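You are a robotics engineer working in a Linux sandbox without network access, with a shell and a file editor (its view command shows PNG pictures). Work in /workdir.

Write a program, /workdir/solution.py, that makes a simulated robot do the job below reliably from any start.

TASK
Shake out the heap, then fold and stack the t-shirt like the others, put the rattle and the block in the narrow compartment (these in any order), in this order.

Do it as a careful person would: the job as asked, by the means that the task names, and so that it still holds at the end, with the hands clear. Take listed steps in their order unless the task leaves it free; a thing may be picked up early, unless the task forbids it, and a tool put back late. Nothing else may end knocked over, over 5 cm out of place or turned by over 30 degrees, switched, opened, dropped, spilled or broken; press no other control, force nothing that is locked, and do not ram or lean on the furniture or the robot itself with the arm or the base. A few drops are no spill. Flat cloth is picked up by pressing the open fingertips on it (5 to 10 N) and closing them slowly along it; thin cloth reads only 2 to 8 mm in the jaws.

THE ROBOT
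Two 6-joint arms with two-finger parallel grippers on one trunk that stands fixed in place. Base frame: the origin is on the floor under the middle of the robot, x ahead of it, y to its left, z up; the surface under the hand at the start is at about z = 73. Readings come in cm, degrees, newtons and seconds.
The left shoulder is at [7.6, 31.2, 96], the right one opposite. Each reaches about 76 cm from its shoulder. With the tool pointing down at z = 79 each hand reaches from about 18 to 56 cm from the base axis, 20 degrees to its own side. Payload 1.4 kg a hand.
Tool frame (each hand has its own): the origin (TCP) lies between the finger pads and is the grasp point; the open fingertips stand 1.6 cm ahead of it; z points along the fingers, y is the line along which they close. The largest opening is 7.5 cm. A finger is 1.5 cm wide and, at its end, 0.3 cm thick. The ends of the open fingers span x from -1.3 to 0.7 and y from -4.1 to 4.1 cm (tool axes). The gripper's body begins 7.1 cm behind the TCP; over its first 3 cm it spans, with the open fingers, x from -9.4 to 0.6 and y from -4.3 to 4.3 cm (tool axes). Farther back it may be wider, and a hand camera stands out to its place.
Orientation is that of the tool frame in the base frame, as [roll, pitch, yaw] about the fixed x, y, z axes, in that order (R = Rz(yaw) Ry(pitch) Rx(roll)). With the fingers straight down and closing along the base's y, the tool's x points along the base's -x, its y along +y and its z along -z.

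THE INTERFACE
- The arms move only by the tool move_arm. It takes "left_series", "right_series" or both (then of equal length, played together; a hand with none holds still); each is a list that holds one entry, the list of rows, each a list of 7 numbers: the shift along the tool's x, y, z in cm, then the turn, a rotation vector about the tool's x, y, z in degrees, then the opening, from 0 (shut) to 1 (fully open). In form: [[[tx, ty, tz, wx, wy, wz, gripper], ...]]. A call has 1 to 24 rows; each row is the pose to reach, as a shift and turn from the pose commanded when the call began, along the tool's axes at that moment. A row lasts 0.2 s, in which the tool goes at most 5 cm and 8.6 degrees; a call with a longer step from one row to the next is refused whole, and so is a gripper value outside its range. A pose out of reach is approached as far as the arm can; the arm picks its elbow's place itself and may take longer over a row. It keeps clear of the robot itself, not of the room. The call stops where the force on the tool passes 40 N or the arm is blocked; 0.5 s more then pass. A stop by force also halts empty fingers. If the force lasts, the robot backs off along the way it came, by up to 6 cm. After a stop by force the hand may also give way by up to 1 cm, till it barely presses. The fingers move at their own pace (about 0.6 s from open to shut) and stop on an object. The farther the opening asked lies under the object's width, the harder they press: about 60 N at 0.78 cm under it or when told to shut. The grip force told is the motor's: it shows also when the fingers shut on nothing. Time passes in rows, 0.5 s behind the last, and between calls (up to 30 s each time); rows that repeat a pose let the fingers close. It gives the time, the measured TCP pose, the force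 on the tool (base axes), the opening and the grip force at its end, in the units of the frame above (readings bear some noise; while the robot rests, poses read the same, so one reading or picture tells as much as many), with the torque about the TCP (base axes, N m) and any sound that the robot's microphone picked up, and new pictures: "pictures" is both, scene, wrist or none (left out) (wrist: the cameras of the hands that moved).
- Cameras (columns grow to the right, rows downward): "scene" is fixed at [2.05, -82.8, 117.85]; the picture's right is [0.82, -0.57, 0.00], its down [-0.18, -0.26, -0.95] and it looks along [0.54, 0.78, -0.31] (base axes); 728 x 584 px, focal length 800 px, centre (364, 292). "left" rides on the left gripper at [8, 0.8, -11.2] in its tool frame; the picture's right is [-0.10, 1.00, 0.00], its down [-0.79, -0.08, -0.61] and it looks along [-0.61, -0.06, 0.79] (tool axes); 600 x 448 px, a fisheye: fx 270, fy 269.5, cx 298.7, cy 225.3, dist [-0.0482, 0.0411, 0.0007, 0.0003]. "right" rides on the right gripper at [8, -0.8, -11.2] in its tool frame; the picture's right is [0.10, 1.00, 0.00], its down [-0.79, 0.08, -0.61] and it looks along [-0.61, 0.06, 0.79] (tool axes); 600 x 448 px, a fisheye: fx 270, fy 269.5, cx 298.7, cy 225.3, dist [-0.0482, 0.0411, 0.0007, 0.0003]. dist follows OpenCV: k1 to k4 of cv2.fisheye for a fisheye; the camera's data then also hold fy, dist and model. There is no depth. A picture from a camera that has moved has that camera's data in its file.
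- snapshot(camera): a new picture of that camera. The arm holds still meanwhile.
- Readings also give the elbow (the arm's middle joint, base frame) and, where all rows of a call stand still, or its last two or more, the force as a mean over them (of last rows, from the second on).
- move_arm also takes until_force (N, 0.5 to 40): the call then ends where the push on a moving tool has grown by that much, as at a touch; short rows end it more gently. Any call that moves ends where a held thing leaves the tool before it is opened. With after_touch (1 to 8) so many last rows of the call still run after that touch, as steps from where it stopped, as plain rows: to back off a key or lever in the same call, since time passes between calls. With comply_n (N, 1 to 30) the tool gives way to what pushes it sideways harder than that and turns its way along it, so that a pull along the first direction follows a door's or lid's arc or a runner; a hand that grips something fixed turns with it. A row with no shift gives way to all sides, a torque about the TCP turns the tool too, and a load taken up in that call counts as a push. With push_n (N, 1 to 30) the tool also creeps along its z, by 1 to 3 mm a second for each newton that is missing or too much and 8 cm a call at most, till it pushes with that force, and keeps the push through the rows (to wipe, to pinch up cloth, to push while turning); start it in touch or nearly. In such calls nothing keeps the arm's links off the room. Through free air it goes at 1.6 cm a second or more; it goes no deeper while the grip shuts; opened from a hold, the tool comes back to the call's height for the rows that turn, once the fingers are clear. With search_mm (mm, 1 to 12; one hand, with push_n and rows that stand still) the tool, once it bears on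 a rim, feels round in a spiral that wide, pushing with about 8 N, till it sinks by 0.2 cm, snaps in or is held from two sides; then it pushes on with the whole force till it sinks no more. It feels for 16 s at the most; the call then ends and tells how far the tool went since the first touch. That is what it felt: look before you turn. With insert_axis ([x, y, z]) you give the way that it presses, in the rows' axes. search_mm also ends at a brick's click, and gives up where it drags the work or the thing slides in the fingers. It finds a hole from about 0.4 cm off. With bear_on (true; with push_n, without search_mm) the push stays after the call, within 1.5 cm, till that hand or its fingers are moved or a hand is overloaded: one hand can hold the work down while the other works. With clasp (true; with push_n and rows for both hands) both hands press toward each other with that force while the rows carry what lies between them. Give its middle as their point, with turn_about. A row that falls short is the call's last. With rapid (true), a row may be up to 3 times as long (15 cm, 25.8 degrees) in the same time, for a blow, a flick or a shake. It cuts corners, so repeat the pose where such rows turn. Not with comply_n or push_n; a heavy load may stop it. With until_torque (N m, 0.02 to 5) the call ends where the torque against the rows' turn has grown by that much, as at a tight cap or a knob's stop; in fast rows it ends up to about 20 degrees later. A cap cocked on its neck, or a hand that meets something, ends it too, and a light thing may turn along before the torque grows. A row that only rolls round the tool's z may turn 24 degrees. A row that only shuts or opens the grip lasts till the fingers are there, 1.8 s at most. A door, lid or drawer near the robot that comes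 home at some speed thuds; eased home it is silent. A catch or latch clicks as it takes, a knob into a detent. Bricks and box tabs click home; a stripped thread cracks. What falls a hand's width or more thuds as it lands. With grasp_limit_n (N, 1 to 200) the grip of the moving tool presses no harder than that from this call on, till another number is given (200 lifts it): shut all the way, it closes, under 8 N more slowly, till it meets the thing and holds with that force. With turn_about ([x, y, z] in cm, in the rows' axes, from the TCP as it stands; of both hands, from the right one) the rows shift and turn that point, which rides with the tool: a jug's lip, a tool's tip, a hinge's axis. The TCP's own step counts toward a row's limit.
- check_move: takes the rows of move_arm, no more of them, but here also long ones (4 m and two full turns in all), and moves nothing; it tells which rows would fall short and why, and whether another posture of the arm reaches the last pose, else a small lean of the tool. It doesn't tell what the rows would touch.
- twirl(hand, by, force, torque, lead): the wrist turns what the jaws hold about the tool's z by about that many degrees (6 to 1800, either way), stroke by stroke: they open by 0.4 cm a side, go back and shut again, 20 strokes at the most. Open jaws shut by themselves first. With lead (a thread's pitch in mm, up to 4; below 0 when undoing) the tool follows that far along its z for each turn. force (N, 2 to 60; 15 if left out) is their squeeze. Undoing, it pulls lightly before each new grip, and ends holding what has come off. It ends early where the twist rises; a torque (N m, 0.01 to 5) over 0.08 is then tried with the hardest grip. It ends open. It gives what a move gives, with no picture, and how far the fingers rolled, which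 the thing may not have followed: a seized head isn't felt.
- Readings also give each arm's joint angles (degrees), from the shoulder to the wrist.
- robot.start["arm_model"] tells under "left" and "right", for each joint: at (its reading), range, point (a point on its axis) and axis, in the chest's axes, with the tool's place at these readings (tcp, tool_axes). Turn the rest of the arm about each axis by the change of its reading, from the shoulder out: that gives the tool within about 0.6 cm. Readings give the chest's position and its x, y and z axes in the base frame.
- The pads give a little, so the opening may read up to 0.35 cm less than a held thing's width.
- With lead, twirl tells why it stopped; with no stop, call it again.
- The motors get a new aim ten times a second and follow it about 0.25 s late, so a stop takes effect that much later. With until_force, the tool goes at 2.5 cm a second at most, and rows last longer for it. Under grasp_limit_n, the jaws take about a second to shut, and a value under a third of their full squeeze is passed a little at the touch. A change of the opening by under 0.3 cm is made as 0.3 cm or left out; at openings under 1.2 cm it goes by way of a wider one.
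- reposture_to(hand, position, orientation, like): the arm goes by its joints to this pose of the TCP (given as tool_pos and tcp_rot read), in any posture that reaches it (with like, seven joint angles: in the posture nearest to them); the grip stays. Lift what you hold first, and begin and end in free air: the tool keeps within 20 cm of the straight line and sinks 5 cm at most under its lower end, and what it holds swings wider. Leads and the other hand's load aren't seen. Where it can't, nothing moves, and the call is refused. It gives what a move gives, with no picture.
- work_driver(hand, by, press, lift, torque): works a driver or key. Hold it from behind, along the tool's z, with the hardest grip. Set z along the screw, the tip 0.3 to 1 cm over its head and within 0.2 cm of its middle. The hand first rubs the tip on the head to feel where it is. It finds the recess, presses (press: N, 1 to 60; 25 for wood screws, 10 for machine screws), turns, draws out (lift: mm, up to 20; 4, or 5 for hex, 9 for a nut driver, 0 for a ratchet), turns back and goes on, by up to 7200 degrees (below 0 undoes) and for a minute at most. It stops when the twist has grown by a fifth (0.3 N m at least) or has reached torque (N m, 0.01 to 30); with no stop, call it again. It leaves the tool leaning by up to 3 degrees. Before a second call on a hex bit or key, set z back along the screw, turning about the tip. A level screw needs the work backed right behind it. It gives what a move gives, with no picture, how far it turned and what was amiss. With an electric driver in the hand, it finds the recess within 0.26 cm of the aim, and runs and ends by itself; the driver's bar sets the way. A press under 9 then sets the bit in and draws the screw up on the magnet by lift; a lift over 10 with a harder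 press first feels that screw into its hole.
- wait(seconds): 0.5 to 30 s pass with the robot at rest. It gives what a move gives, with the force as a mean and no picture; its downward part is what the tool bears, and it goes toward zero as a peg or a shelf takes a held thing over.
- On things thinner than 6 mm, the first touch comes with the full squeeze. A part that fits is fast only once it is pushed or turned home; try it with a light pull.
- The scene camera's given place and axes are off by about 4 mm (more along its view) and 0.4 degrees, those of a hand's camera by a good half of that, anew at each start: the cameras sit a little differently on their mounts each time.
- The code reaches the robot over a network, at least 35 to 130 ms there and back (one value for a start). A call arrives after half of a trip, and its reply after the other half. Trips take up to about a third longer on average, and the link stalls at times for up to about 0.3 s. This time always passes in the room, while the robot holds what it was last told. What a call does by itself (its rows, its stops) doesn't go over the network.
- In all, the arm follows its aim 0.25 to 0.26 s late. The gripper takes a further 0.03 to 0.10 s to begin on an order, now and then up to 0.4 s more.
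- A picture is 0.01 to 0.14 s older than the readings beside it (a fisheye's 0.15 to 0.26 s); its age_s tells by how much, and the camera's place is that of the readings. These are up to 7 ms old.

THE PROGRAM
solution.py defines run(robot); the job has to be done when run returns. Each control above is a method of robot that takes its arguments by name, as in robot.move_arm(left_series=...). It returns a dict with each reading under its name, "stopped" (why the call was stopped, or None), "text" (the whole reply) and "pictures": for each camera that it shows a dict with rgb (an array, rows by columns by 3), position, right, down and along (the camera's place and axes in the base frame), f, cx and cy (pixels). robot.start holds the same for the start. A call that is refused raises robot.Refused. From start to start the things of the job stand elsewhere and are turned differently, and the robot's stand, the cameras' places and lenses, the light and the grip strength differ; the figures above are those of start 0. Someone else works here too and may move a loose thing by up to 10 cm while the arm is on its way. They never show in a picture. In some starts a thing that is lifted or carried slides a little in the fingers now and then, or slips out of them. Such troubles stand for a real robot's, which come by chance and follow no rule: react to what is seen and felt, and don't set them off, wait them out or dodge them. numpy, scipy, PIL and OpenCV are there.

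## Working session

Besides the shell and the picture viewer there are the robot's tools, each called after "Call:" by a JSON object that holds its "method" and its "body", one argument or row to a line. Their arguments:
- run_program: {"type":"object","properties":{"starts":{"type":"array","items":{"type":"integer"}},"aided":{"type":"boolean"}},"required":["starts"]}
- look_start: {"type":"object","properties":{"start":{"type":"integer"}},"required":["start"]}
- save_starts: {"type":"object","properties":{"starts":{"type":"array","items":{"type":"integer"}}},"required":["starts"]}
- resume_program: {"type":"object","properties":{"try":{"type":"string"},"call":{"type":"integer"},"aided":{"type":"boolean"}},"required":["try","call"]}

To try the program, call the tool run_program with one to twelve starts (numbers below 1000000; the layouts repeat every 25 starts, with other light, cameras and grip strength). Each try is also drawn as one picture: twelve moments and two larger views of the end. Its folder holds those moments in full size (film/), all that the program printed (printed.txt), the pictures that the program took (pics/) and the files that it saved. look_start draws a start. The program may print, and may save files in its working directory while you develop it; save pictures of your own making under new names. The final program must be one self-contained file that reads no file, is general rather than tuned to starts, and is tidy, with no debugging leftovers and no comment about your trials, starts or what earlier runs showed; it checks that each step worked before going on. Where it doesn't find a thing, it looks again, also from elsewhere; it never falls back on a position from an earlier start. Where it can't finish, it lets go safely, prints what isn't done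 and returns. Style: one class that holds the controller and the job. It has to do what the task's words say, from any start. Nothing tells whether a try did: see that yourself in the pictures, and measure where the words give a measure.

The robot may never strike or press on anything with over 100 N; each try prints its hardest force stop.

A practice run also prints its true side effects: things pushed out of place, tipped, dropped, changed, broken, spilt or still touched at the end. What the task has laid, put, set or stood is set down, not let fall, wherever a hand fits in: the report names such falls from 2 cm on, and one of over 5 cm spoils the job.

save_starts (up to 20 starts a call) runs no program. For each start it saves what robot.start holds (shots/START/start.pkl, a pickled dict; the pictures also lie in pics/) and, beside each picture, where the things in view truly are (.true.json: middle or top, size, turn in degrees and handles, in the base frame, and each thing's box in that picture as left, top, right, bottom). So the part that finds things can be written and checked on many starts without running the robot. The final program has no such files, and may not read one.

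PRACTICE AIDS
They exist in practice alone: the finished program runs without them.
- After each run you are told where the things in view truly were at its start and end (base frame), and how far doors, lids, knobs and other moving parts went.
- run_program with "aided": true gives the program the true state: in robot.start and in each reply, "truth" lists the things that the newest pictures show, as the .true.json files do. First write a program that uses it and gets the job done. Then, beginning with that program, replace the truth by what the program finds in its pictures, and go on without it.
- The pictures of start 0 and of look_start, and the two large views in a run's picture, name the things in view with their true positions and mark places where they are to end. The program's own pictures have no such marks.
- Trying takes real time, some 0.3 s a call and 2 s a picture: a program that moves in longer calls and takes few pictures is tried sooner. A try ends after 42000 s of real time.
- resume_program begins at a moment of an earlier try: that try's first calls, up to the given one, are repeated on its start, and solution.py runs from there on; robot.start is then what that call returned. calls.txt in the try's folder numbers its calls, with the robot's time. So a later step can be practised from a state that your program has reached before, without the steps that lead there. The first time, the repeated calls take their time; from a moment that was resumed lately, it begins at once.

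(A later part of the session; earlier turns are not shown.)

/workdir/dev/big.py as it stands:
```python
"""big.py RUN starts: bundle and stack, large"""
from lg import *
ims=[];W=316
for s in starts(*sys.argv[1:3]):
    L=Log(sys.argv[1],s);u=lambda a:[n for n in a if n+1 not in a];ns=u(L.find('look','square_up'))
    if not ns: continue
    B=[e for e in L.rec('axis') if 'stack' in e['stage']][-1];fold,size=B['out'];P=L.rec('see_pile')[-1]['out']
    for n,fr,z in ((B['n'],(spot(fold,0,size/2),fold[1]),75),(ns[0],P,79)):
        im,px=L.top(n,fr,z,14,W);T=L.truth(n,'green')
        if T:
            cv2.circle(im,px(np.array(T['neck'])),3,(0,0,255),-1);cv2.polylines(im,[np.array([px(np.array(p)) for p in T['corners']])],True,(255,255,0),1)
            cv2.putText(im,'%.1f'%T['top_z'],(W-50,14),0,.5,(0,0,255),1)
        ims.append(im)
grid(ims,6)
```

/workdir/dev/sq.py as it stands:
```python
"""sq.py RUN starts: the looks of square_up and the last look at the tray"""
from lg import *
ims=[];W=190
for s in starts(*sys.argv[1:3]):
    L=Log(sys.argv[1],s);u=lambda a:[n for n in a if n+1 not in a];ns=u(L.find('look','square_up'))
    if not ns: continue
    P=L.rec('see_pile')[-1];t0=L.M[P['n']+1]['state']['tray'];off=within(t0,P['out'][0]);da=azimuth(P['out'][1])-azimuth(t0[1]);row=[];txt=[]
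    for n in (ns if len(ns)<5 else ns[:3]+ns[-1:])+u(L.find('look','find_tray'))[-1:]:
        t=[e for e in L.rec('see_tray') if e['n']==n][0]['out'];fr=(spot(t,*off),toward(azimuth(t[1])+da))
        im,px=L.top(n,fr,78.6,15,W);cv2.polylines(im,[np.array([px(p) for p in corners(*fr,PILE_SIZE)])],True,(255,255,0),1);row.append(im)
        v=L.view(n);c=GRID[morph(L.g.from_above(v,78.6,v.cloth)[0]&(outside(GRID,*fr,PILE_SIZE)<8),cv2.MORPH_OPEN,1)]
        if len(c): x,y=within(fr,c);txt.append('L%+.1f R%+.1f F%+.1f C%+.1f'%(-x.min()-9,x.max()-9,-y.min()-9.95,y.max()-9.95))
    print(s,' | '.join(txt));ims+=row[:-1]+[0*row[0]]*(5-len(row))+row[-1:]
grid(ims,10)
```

Call:
{"method": "run_program", "body": {
  "starts": [101,177,57,85,61,88,89,68,119,322,98,99],
  "aided": true
}}

```text
start 101: the program ran to its end; ended at 414 s after 219 calls; force stops 0; side effects: none; picture: runs/027_start101/film.png
truly, at the start (base frame, cm): green baby t-shirt middle [53.4, -0.4, 75.3], its own corners (two of the hem, then the upper outer ends) [[45.0, -3.9, 73.2], [52.9, -8.5, 74.5], [60.4, -8.2, 74.1], [48.2, 9.0, 73.1]], the middle of its top edge [64.5, -1.9, 74.5], 24% lying open; rattle middle [51.9, 24.1, 74.6], turned 118.0 degrees; narrow compartment top [67.8, -37.7, 73.6], turned -106.0 degrees; block middle [43.0, 34.8, 74.9], turned -144.0 degrees; folded baby t-shirt middle [50.7, -33.1, 76.6], turned -105.0 degrees; folded baby t-shirt middle [51.1, -32.8, 74.6], turned -108.0 degrees; wooden gift tray middle [55.4, -34.1, 74.3], turned -106.0 degrees
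truly, at the end (base frame, cm): green baby t-shirt middle [49.7, -32.8, 79.0], its own corners (two of the hem, then the upper outer ends) [[57.4, -31.9, 78.7], [54.5, -38.3, 79.1], [55.9, -31.1, 79.5], [50.1, -29.2, 78.9]], the middle of its top edge [59.7, -34.7, 77.8], 29% lying open; rattle middle [66.3, -41.8, 75.2], turned -105.0 degrees; narrow compartment top [67.1, -37.5, 73.6], turned -105.0 degrees; block middle [69.3, -32.1, 75.5], turned 47.0 degrees; folded baby t-shirt middle [49.8, -33.2, 76.6], turned -104.0 degrees; folded baby t-shirt middle [50.3, -32.9, 74.6], turned -107.0 degrees; wooden gift tray middle [54.6, -34.1, 74.3], turned -105.0 degrees
truly, parts that move: light switch rocker turns from -7 (shut) to 7 (open) degrees: -7 at the start, -7 to -7 on the way, -7 at the end

start 177: the program ran to its end; ended at 453 s after 249 calls; force stops 0; side effects: none; picture: runs/027_start177/film.png
truly, at the start (base frame, cm): green baby t-shirt middle [39.7, -12.9, 75.3], its own corners (two of the hem, then the upper outer ends) [[30.6, -12.1, 73.2], [35.5, -19.8, 74.5], [42.3, -23.0, 74.1], [39.4, -2.2, 73.1]], the middle of its top edge [48.9, -19.4, 74.5], 24% lying open; rattle middle [43.2, 22.1, 74.6], turned -107.0 degrees; narrow compartment top [50.3, -52.3, 73.6], turned -85.0 degrees; block middle [32.3, 22.9, 74.9], turned 173.0 degrees; folded baby t-shirt middle [32.7, -54.1, 76.6], turned -84.0 degrees; folded baby t-shirt middle [33.2, -53.3, 74.6], turned -87.0 degrees; wooden gift tray middle [37.5, -53.3, 74.3], turned -85.0 degrees; light switch rocker middle [68.6, 32.0, 114.3], turned to -7.0 degrees (shut -7.0, open 7.0)
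truly, at the end (base frame, cm): green baby t-shirt middle [30.8, -53.8, 79.3], its own corners (two of the hem, then the upper outer ends) [[32.9, -52.1, 79.1], [36.3, -56.8, 79.7], [35.2, -47.6, 80.0], [31.2, -57.1, 78.2]], the middle of its top edge [39.9, -52.8, 78.4], 23% lying open; rattle middle [50.3, -56.0, 75.2], turned 94.0 degrees; narrow compartment top [50.8, -52.3, 73.6], turned -86.0 degrees; block middle [49.9, -46.0, 75.5], turned 94.0 degrees; folded baby t-shirt middle [33.1, -53.9, 76.6], turned -85.0 degrees; light switch rocker middle [68.6, 32.0, 114.3], turned to -7.0 degrees (shut -7.0, open 7.0)
truly, parts that move: light switch rocker turns from -7 (shut) to 7 (open) degrees: -7 at the start, -7 to -7 on the way, -7 at the end
pack_toys: a move was stopped: stopped in row 4 (left hand): the held thing left the tool; the commanded pose is now the measured one

start 57: the program ran to its end; ended at 399 s after 217 calls; force stops 0; side effects: none; picture: runs/027_start57/film.png
truly, at the start (base frame, cm): green baby t-shirt middle [41.3, -3.2, 75.3], its own corners (two of the hem, then the upper outer ends) [[32.3, -4.2, 73.2], [38.6, -10.8, 74.5], [45.9, -12.5, 74.1], [38.9, 7.3, 73.1]], the middle of its top edge [51.6, -7.6, 74.4], 24% lying open; rattle middle [31.7, 32.6, 74.6], turned 120.0 degrees; narrow compartment top [61.7, -35.4, 73.6], turned -92.0 degrees; block middle [43.2, 16.3, 74.9], turned -137.0 degrees; folded baby t-shirt middle [44.0, -35.3, 76.6], turned -91.0 degrees; folded baby t-shirt middle [44.6, -34.7, 74.6], turned -93.0 degrees; wooden gift tray middle [48.9, -35.0, 74.3], turned -92.0 degrees
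truly, at the end (base frame, cm): green baby t-shirt middle [43.9, -35.7, 79.0], its own corners (two of the hem, then the upper outer ends) [[53.8, -33.7, 78.6], [52.5, -40.7, 79.2], [47.8, -31.0, 80.2], [41.5, -34.1, 78.2]], the middle of its top edge [52.8, -36.8, 78.4], 28% lying open; rattle middle [61.7, -40.4, 75.2], turned 86.0 degrees; narrow compartment top [61.4, -35.9, 73.6], turned -93.0 degrees; block middle [61.7, -30.0, 75.5], turned -168.0 degrees; folded baby t-shirt middle [43.7, -35.3, 76.6], turned -92.0 degrees
truly, parts that move: light switch rocker turns from -7 (shut) to 7 (open) degrees: -7 at the start, -7 to -7 on the way, -7 at the end

start 85: the program ran to its end; ended at 308 s after 167 calls; force stops 0; side effects: none; picture: runs/027_start85/film.png
truly, at the start (base frame, cm): green baby t-shirt middle [42.3, -37.8, 75.3], its own corners (two of the hem, then the upper outer ends) [[34.8, -32.6, 73.2], [35.3, -41.8, 74.5], [39.6, -47.9, 74.1], [47.4, -28.3, 73.1]], the middle of its top edge [47.1, -48.0, 74.5], 24% lying open; rattle middle [62.8, -11.0, 74.6], turned -171.0 degrees; narrow compartment top [31.7, -71.7, 73.6], turned -131.0 degrees; block middle [44.6, -7.8, 74.9], turned 160.0 degrees; folded baby t-shirt middle [18.0, -60.4, 76.6], turned -130.0 degrees; folded baby t-shirt middle [18.9, -60.3, 74.6], turned -132.0 degrees; wooden gift tray middle [21.9, -63.3, 74.3], turned -131.0 degrees
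truly, at the end (base frame, cm): green baby t-shirt middle [49.4, -24.4, 73.8], its own corners (two of the hem, then the upper outer ends) [[59.8, -10.6, 74.3], [67.2, -14.9, 74.5], [40.2, -30.4, 74.4], [45.7, -34.5, 74.8]], the middle of its top edge [37.7, -36.0, 73.2], 52% lying open; rattle middle [29.7, -72.7, 75.2], turned 50.0 degrees; narrow compartment top [31.7, -71.7, 73.6], turned -131.0 degrees; block middle [35.6, -66.7, 75.5], turned 34.0 degrees; folded baby t-shirt middle [18.0, -60.4, 76.6], turned -130.0 degrees; folded baby t-shirt middle [18.9, -60.3, 74.6], turned -132.0 degrees; wooden gift tray middle [21.9, -63.3, 74.3], turned -131.0 degrees
truly, parts that move: light switch rocker turns from -7 (shut) to 7 (open) degrees: -7 at the start, -7 to -7 on the way, -7 at the end
fold: the shirt is out of reach
fold: the shirt is out of reach
fold: the shirt is out of reach
Not done: folding and stacking the shirt neatly (the shirt is out of reach).

start 61: the program ran to its end; ended at 420 s after 234 calls; force stops 0; side effects: none; picture: runs/027_start61/film.png
truly, at the start (base frame, cm): green baby t-shirt middle [39.4, 13.1, 75.3], its own corners (two of the hem, then the upper outer ends) [[31.3, 9.0, 73.2], [39.6, 5.1, 74.5], [47.0, 6.0, 74.1], [33.4, 22.1, 73.1]], the middle of its top edge [50.6, 12.6, 74.5], 24% lying open; rattle middle [31.0, 39.5, 74.6], turned -40.0 degrees; narrow compartment top [58.3, -25.9, 73.6], turned -84.0 degrees; block middle [54.8, 29.7, 74.9], turned 136.0 degrees; folded baby t-shirt middle [40.7, -28.1, 76.6], turned -83.0 degrees; folded baby t-shirt middle [41.2, -27.2, 74.6], turned -86.0 degrees; wooden gift tray middle [45.5, -27.2, 74.3], turned -84.0 degrees
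truly, at the end (base frame, cm): green baby t-shirt middle [38.7, -27.9, 79.3], its own corners (two of the hem, then the upper outer ends) [[45.8, -26.2, 80.0], [46.5, -33.4, 79.6], [41.9, -22.0, 79.8], [39.5, -28.8, 78.1]], the middle of its top edge [47.9, -27.3, 81.1], 23% lying open; rattle middle [58.1, -29.8, 75.2], turned -84.0 degrees; narrow compartment top [58.3, -25.9, 73.6], turned -84.0 degrees; block middle [57.1, -19.6, 75.5], turned 96.0 degrees; folded baby t-shirt middle [40.7, -28.1, 76.6], turned -83.0 degrees
truly, parts that move: light switch rocker turns from -7 (shut) to 7 (open) degrees: -7 at the start, -7 to -7 on the way, -7 at the end
square_up: the shirt's edges are off those of the pile
pack_toys: a move was stopped: stopped in row 4 (left hand): the held thing left the tool; the commanded pose is now the measured one

start 88: the program ran to its end; ended at 400 s after 204 calls; force stops 0; side effects: none; picture: runs/027_start88/film.png
truly, at the start (base frame, cm): green baby t-shirt middle [39.8, -33.7, 75.3], its own corners (two of the hem, then the upper outer ends) [[31.2, -31.1, 73.2], [34.4, -39.6, 74.6], [40.4, -44.1, 74.2], [41.7, -23.1, 73.1]], the middle of its top edge [47.6, -41.9, 74.5], 24% lying open; rattle middle [62.1, -0.6, 74.6], turned 71.0 degrees; narrow compartment top [36.0, -59.3, 73.6], turned -130.0 degrees; block middle [46.8, -15.6, 74.9], turned -51.0 degrees; folded baby t-shirt middle [22.3, -48.1, 76.6], turned -129.0 degrees; folded baby t-shirt middle [23.2, -47.9, 74.6], turned -132.0 degrees; wooden gift tray middle [26.2, -51.0, 74.3], turned -130.0 degrees
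truly, at the end (base frame, cm): green baby t-shirt middle [24.4, -49.0, 79.1], its own corners (two of the hem, then the upper outer ends) [[32.5, -52.8, 78.8], [26.2, -51.2, 78.6], [30.1, -50.9, 78.7], [25.0, -44.6, 79.3]], the middle of its top edge [32.9, -55.4, 77.9], 28% lying open; rattle middle [37.2, -63.1, 75.2], turned -129.0 degrees; narrow compartment top [39.3, -61.5, 73.6], turned -130.0 degrees; block middle [42.3, -55.6, 75.5], turned -130.0 degrees; folded baby t-shirt middle [25.4, -50.4, 76.6], turned -129.0 degrees; folded baby t-shirt middle [26.4, -50.2, 74.6], turned -131.0 degrees; wooden gift tray middle [29.4, -53.3, 74.3], turned -130.0 degrees
truly, parts that move: light switch rocker turns from -7 (shut) to 7 (open) degrees: -7 at the start, -7 to -7 on the way, -7 at the end

start 89: the program ran to its end; ended at 415 s after 227 calls; force stops 0; side effects: none; picture: runs/027_start89/film.png
truly, at the start (base frame, cm): green baby t-shirt middle [35.7, -5.0, 75.3], its own corners (two of the hem, then the upper outer ends) [[27.2, -8.3, 73.2], [35.0, -13.1, 74.5], [42.5, -12.9, 74.1], [30.7, 4.5, 73.1]], the middle of its top edge [46.8, -6.8, 74.5], 24% lying open; rattle middle [34.6, 18.8, 74.6], turned -57.0 degrees; narrow compartment top [57.1, -48.5, 73.6], turned -110.0 degrees; block middle [28.6, 33.3, 74.9], turned -99.0 degrees; folded baby t-shirt middle [40.4, -42.6, 76.6], turned -109.0 degrees; folded baby t-shirt middle [40.7, -42.4, 74.6], turned -112.0 degrees; wooden gift tray middle [45.1, -44.0, 74.3], turned -110.0 degrees
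truly, at the end (base frame, cm): green baby t-shirt middle [40.5, -40.9, 79.1], its own corners (two of the hem, then the upper outer ends) [[48.2, -43.9, 78.5], [45.3, -43.4, 78.8], [46.5, -37.5, 79.9], [40.2, -37.8, 78.7]], the middle of its top edge [50.1, -44.5, 78.6], 27% lying open; rattle middle [55.5, -51.3, 75.2], turned 70.0 degrees; narrow compartment top [57.0, -47.5, 73.6], turned -111.0 degrees; block middle [58.5, -41.3, 75.5], turned 99.0 degrees; folded baby t-shirt middle [40.3, -41.6, 76.6], turned -110.0 degrees; light switch rocker middle [68.6, 42.0, 114.3], turned to -7.0 degrees (shut -7.0, open 7.0)
truly, parts that move: light switch rocker turns from -7 (shut) to 7 (open) degrees: -7 at the start, -7 to -7 on the way, -7 at the end

start 68: the program ran to its end; ended at 422 s after 232 calls; force stops 0; side effects: none; picture: runs/027_start68/film.png
truly, at the start (base frame, cm): green baby t-shirt middle [47.2, 10.0, 75.3], its own corners (two of the hem, then the upper outer ends) [[38.1, 11.0, 73.2], [42.8, 3.2, 74.5], [49.6, -0.1, 74.1], [47.1, 20.8, 73.1]], the middle of its top edge [56.2, 3.4, 74.5], 24% lying open; rattle middle [49.8, 37.0, 74.6], turned 31.0 degrees; narrow compartment top [71.1, -21.1, 73.6], turned -93.0 degrees; block middle [31.7, 39.4, 74.9], turned 151.0 degrees; folded baby t-shirt middle [53.3, -20.6, 76.6], turned -92.0 degrees; folded baby t-shirt middle [53.9, -20.1, 74.6], turned -94.0 degrees; wooden gift tray middle [58.2, -20.5, 74.3], turned -93.0 degrees
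truly, at the end (base frame, cm): green baby t-shirt middle [51.7, -21.1, 79.1], its own corners (two of the hem, then the upper outer ends) [[61.6, -18.5, 79.6], [57.9, -25.0, 78.7], [54.8, -15.2, 79.9], [50.4, -20.0, 78.1]], the middle of its top edge [60.4, -22.0, 78.1], 27% lying open; rattle middle [70.4, -25.8, 75.2], turned -91.0 degrees; narrow compartment top [70.8, -21.5, 73.6], turned -91.0 degrees; block middle [70.3, -15.3, 75.5], turned 14.0 degrees; folded baby t-shirt middle [53.0, -21.5, 76.6], turned -90.0 degrees; folded baby t-shirt middle [53.6, -21.0, 74.6], turned -93.0 degrees; wooden gift tray middle [57.9, -21.2, 74.3], turned -91.0 degrees
truly, parts that move: light switch rocker turns from -7 (shut) to 7 (open) degrees: -7 at the start, -7 to -7 on the way, -7 at the end

start 119: the program ran to its end; ended at 443 s after 230 calls; force stops 0; side effects: none; picture: runs/027_start119/film.png
truly, at the start (base frame, cm): green baby t-shirt middle [36.6, -39.6, 75.3], its own corners (two of the hem, then the upper outer ends) [[29.1, -34.4, 73.2], [29.5, -43.5, 74.5], [33.9, -49.6, 74.1], [41.6, -30.1, 73.1]], the middle of its top edge [41.4, -49.7, 74.5], 24% lying open; rattle middle [66.1, -15.3, 74.6], turned -34.0 degrees; narrow compartment top [21.3, -74.3, 73.6], turned -120.0 degrees; block middle [41.0, -12.0, 74.9], turned -97.0 degrees; folded baby t-shirt middle [5.8, -65.7, 76.6], turned -119.0 degrees; wooden gift tray middle [10.2, -67.8, 74.3], turned -120.0 degrees; folded baby t-shirt middle [6.7, -65.2, 74.6], turned -122.0 degrees
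truly, at the end (base frame, cm): green baby t-shirt middle [3.9, -66.0, 79.0], its own corners (two of the hem, then the upper outer ends) [[13.9, -65.4, 78.3], [4.8, -68.6, 78.2], [8.8, -67.8, 79.0], [5.5, -64.1, 78.1]], the middle of its top edge [14.3, -71.5, 77.8], 31% lying open; rattle middle [20.3, -77.4, 75.2], turned -119.0 degrees; narrow compartment top [21.7, -74.4, 73.6], turned -119.0 degrees; block middle [24.7, -68.3, 75.5], turned -119.0 degrees; folded baby t-shirt middle [6.0, -65.6, 76.6], turned -115.0 degrees
truly, parts that move: light switch rocker turns from -7 (shut) to 7 (open) degrees: -7 at the start, -7 to -7 on the way, -7 at the end

start 322: the program ran to its end; ended at 465 s after 238 calls; force stops 0; side effects: none; picture: runs/027_start322/film.png
truly, at the start (base frame, cm): green baby t-shirt middle [47.1, -4.9, 75.3], its own corners (two of the hem, then the upper outer ends) [[38.0, -4.8, 73.2], [43.6, -12.1, 74.5], [50.6, -14.7, 74.1], [45.9, 5.8, 73.1]], the middle of its top edge [56.9, -10.5, 74.5], 24% lying open; rattle middle [40.7, 39.3, 74.6], turned -101.0 degrees; narrow compartment top [65.1, -43.3, 73.6], turned -87.0 degrees; block middle [38.9, 22.0, 74.9], turned -47.0 degrees; folded baby t-shirt middle [47.4, -44.7, 76.6], turned -85.0 degrees; folded baby t-shirt middle [48.0, -44.1, 74.6], turned -88.0 degrees
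truly, at the end (base frame, cm): green baby t-shirt middle [46.2, -44.4, 79.0], its own corners (two of the hem, then the upper outer ends) [[51.5, -37.9, 79.9], [52.2, -51.2, 79.2], [51.8, -46.5, 78.1], [46.8, -42.6, 78.2]], the middle of its top edge [55.3, -43.3, 78.4], 28% lying open; rattle middle [64.7, -47.5, 75.2], turned 91.0 degrees; narrow compartment top [64.4, -42.8, 73.6], turned -88.0 degrees; block middle [64.4, -36.9, 75.5], turned -88.0 degrees
truly, parts that move: light switch rocker turns from -7 (shut) to 7 (open) degrees: -7 at the start, -7 to -7 on the way, -7 at the end
pack_toys: a move was stopped: stopped in row 2 (left hand): the held thing left the tool; the commanded pose is now the measured one

start 98: the program ran to its end; ended at 391 s after 216 calls; force stops 0; side effects: none; picture: runs/027_start98/film.png
truly, at the start (base frame, cm): green baby t-shirt middle [47.5, 10.5, 75.3], its own corners (two of the hem, then the upper outer ends) [[39.7, 5.8, 73.2], [48.2, 2.5, 74.5], [55.6, 3.9, 74.1], [41.0, 19.1, 73.1]], the middle of its top edge [58.8, 10.7, 74.5], 24% lying open; rattle middle [48.3, 32.0, 74.6], turned 156.0 degrees; narrow compartment top [65.2, -33.3, 73.6], turned -106.0 degrees; block middle [33.2, 46.7, 74.9], turned -21.0 degrees; folded baby t-shirt middle [48.1, -28.8, 76.6], turned -105.0 degrees; folded baby t-shirt middle [48.5, -28.5, 74.6], turned -107.0 degrees; wooden gift tray middle [52.9, -29.8, 74.3], turned -106.0 degrees
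truly, at the end (base frame, cm): green baby t-shirt middle [46.5, -28.7, 79.0], its own corners (two of the hem, then the upper outer ends) [[56.4, -30.4, 78.6], [53.0, -31.2, 79.2], [51.5, -25.1, 79.6], [44.2, -28.0, 78.1]], the middle of its top edge [55.3, -30.9, 78.8], 27% lying open; rattle middle [64.0, -36.9, 75.2], turned -104.0 degrees; narrow compartment top [64.7, -32.9, 73.6], turned -105.0 degrees; block middle [66.4, -26.8, 75.5], turned 137.0 degrees; folded baby t-shirt middle [47.5, -28.7, 76.6], turned -104.0 degrees; folded baby t-shirt middle [47.9, -28.3, 74.6], turned -106.0 degrees; wooden gift tray middle [52.3, -29.6, 74.3], turned -105.0 degrees
truly, parts that move: light switch rocker turns from -7 (shut) to 7 (open) degrees: -7 at the start, -7 to -7 on the way, -7 at the end

start 99: the program ran to its end; ended at 384 s after 208 calls; force stops 0; side effects: none; picture: runs/027_start99/film.png
truly, at the start (base frame, cm): green baby t-shirt middle [36.6, 13.4, 75.3], its own corners (two of the hem, then the upper outer ends) [[27.5, 12.6, 73.2], [33.7, 5.8, 74.5], [40.9, 3.9, 74.1], [34.4, 23.9, 73.1]], the middle of its top edge [46.8, 8.6, 74.5], 24% lying open; rattle middle [57.2, 55.4, 74.6], turned 93.0 degrees; narrow compartment top [53.1, -25.8, 73.6], turned -110.0 degrees; block middle [26.5, 52.6, 74.9], turned 27.0 degrees; folded baby t-shirt middle [36.3, -20.0, 76.6], turned -109.0 degrees; folded baby t-shirt middle [36.6, -19.7, 74.6], turned -112.0 degrees; wooden gift tray middle [41.0, -21.3, 74.3], turned -110.0 degrees
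truly, at the end (base frame, cm): green baby t-shirt middle [45.7, -3.4, 74.5], its own corners (two of the hem, then the upper outer ends) [[65.4, -12.7, 73.8], [48.2, -20.6, 74.4], [34.3, -4.4, 73.6], [54.7, 12.7, 74.0]], the middle of its top edge [35.2, 7.9, 73.2], 60% lying open; rattle middle [50.8, -29.7, 75.2], turned 70.0 degrees; narrow compartment top [53.3, -26.2, 73.6], turned -111.0 degrees; block middle [54.8, -19.6, 75.5], turned -95.0 degrees; folded baby t-shirt middle [36.6, -20.3, 76.6], turned -110.0 degrees; wooden gift tray middle [41.2, -21.6, 74.3], turned -111.0 degrees
truly, parts that move: light switch rocker turns from -7 (shut) to 7 (open) degrees: -7 at the start, -7 to -7 on the way, -7 at the end
spread: the cloth could not be pinched
spread: a move was stopped: stopped in row 12 (right hand): the arm was blocked (arm near the robot's body); the commanded pose is now the measured one
spread: the shirt does not lie open
Not done: folding and stacking the shirt neatly (the shirt does not lie open).
```

```bash
cd /workdir/dev; python3 fv.py 027 101,177,57,85,61,88; cp /tmp/v.png /tmp/a.png; python3 fv.py 027 89,68,119,322,98,99
```

```text
(no output)
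```

View /tmp/a.png

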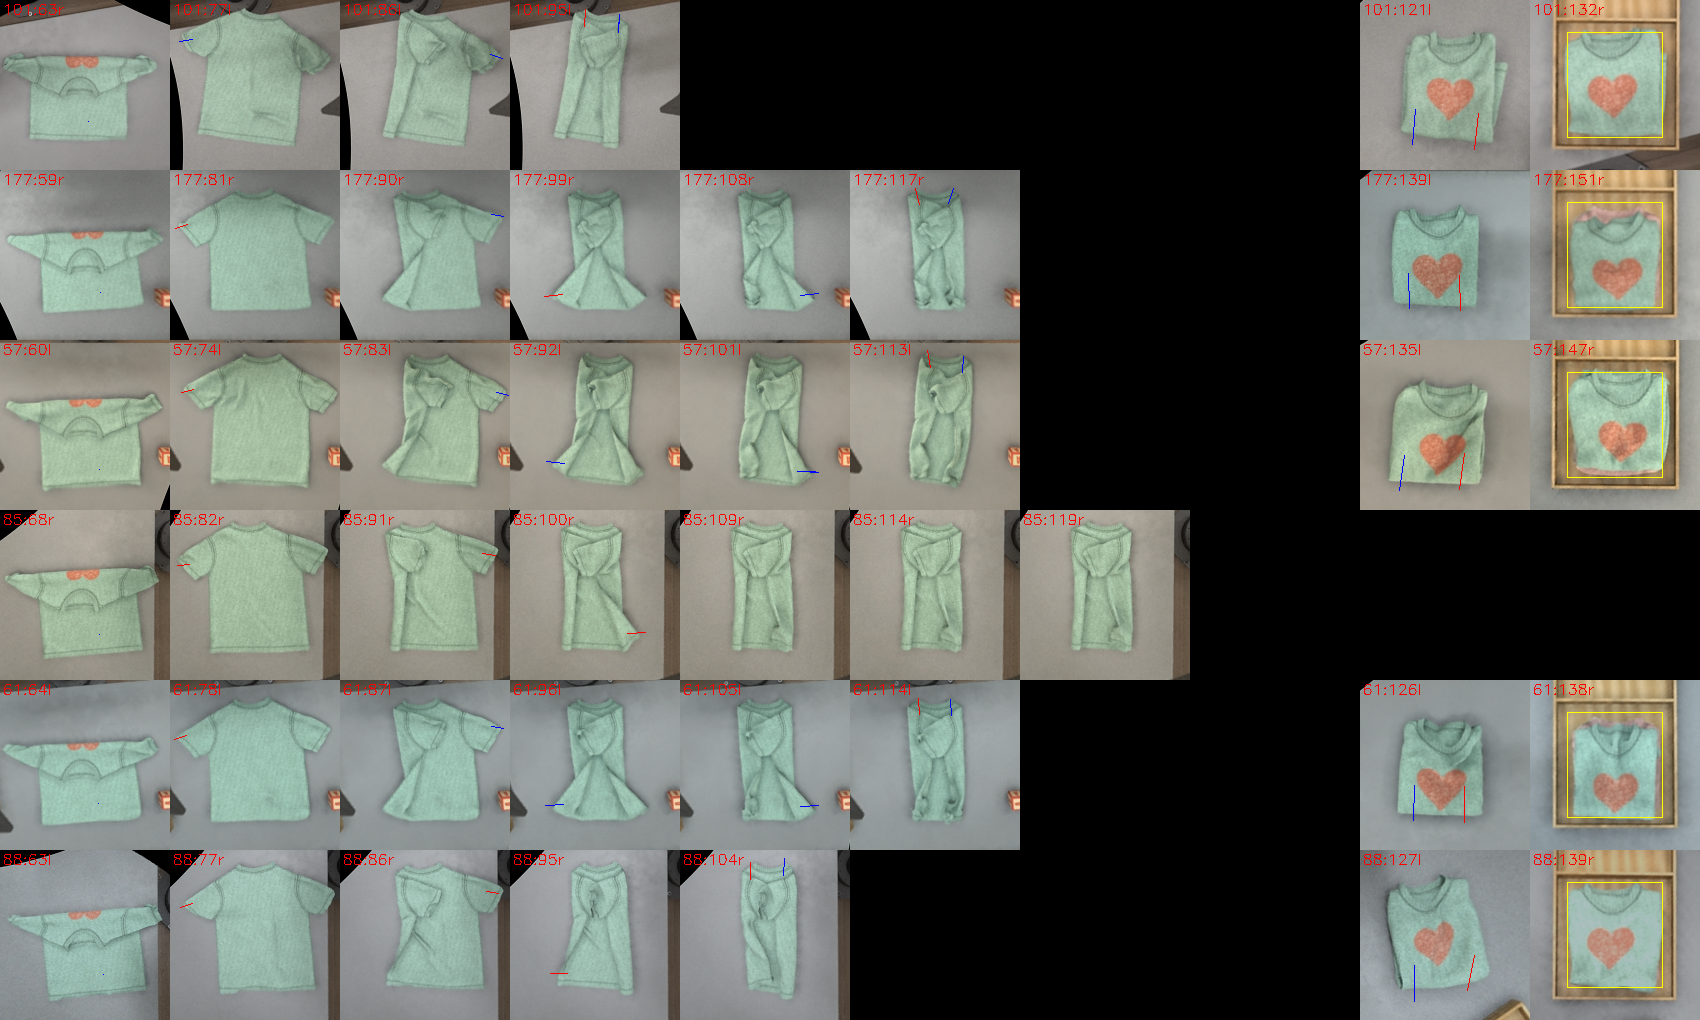

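View /tmp/v.png

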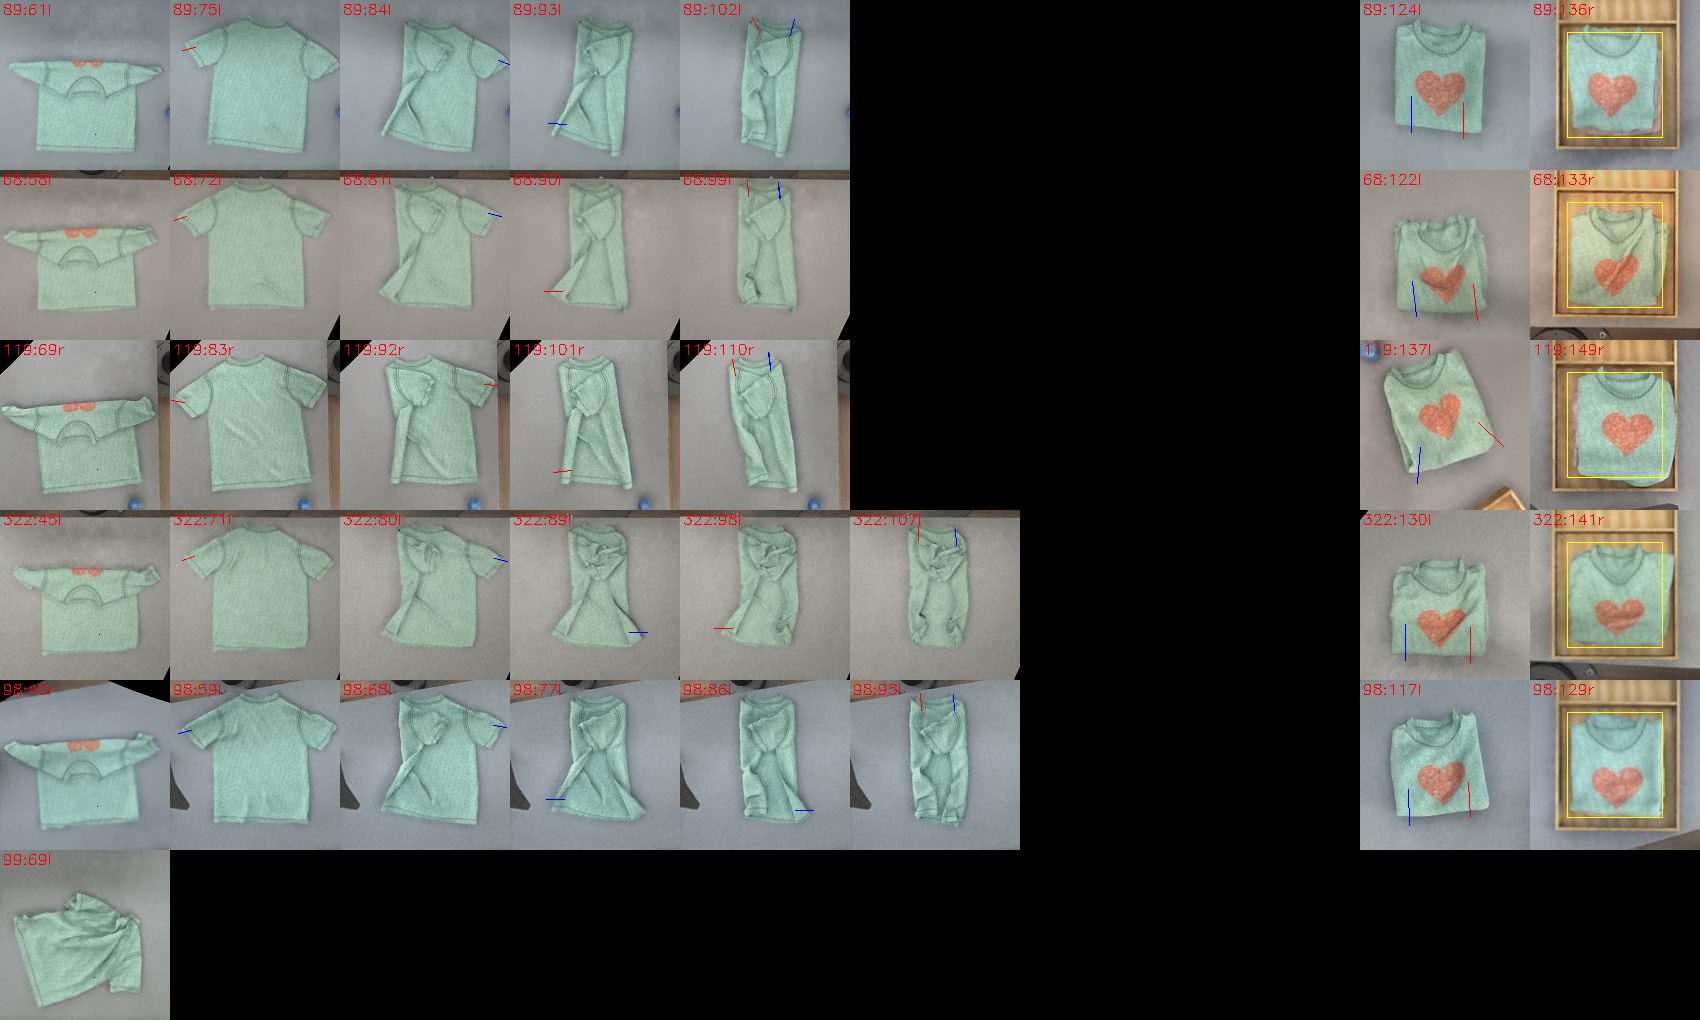

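```bash
cd /workdir/dev; python3 hf.py 027; python3 sq.py 027 all | cut -c1-120; python3 big.py 027 all
```

```text
027 101 len 39.8 n[-0.4  1.5] x2 w0.4/0.48 rel[-0.4 -1.1] | over f[ 0.2 -4.9] rel[-0.1 -1.1] | rls[-0.9  6.7] end[-0.7  0.6] dhem[-0.2 -1.2] crease 18.9 size 20.9
027 177 len 36.6 n[-0.9  2. ] x1 w0.27/0.32 rel[-0.8 -1.7] | over f[ 0.1 -3.5] rel[-0.5 -1.3] | rls[0.5 5. ] end[0.1 0.3] dhem[-0.1 -1.1] crease 17.3 size 18.8
027  57 len 39.0 n[0.7 2.1] x1 w0.19/0.26 rel[ 0.4 -1.5] | over f[ 0.9 -4.5] rel[ 0.9 -0.4] | rls[-0.3  3.5] end[ 1.5 -1.5] dhem[ 0.3 -0.7] crease 20.5 size 20.0
027  61 len 36.7 n[-0.1  1.8] x1 w0.23/0.27 rel[-0.1 -1.4] | over f[ 0.5 -3.4] rel[-0.1 -1. ] | rls[0.4 4. ] end[ 0.9 -0.4] dhem[ 0.2 -1.5] crease 17.5 size 18.1
027  88 len 40.1 n[-0.5  1.4] x1 w0.24/0.35 rel[ 0.2 -1.4] | over f[ 0.4 -5.1] rel[ 0.4 -0.1] | rls[-1.5  5.5] end[-0.8  0.3] dhem[-0.  -1.8] crease 19.8 size 20.9
027  89 len 40.9 n[-0.8  2.3] x1 w0.2/0.25 rel[-1.2 -1.8] | over f[ 0.6 -5.8] rel[-0.8 -1. ] | rls[-0.4  6. ] end[-0.6 -0.8] dhem[-0.6 -1.2] crease 20.9 size 21.1
027  68 len 39.4 n[0.2 2.3] x1 w0.2/0.3 rel[ 0.4 -1.8] | over f[ 0.4 -4.8] rel[ 0.6 -0.7] | rls[0.1 4. ] end[ 1.1 -1.5] dhem[-0.  -1.3] crease 19.6 size 18.7
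027 119 len 41.6 n[-1.   1.9] x2 w0.2/0.46 rel[ 0.1 -2.9] | over f[ 0.6 -5.7] rel[ 0.8 -2.1] | rls[-2.   8.3] end[-0.6  0.5] dhem[-1.5 -1.9] crease 19.5 size 20.8
027 322 len 37.0 n[-1.3  2.2] x1 w0.25/0.29 rel[-0.8 -2. ] | over f[ 0.1 -3.7] rel[-0.4 -1.4] | rls[-0.   5.8] end[-0.4  0.7] dhem[-0.  -1.2] crease 18.1 size 18.5
027  98 len 39.1 n[0.3 1.8] x1 w0.19/0.27 rel[-0.4 -1.6] | over f[ 0.7 -4.6] rel[-0.5 -0.4] | rls[-0.3  4.3] end[-0.1 -0.6] dhem[-0.4  0.2] crease 18.5 size 19.8
101 L+1.1 R+0.1 F-0.7 C+1.1 | L+1.0 R+0.1 F-1.0 C+1.5
177 L-0.2 R-0.9 F+0.7 C-2.5 | L-0.6 R+0.1 F+0.9 C-2.7
57 L-0.0 R+1.0 F-1.3 C+0.5 | L+0.1 R+1.0 F-1.3 C+0.7
61 L-0.7 R-1.0 F+0.7 C-2.6 | L-0.6 R-1.0 F+0.7 C-2.6 | L-0.7 R-1.0 F+0.7 C-2.5
88 L+0.1 R-0.2 F+0.7 C-0.2 | L+0.2 R-0.2 F+0.6 C-0.1
89 L+0.7 R-1.6 F-1.2 C+1.3 | L+0.8 R-1.5 F-1.1 C+0.5 | L+0.7 R-1.6 F-1.0 C+0.8
68 L-0.3 R+1.0 F-0.1 C-0.8 | L+0.0 R+0.9 F-0.5 C-0.5
119 L-1.5 R+2.1 F+1.6 C+1.1 | L-0.9 R+1.1 F+1.7 C+0.6 | L-0.8 R+1.0 F+1.7 C+0.7 | L-0.9 R+1.1 F+1.6 C+0.7 | L-0.9 R+1.2 
322 L+0.3 R+1.8 F-0.5 C-0.5 | L+0.3 R+1.5 F-0.5 C-0.5 | L+0.3 R+1.4 F-0.5 C-0.5 | L-0.1 R+1.4 F-1.0 C+0.0
98 L+0.2 R-0.3 F-0.2 C+0.3 | L-0.2 R-0.3 F-0.5 C+0.5
```

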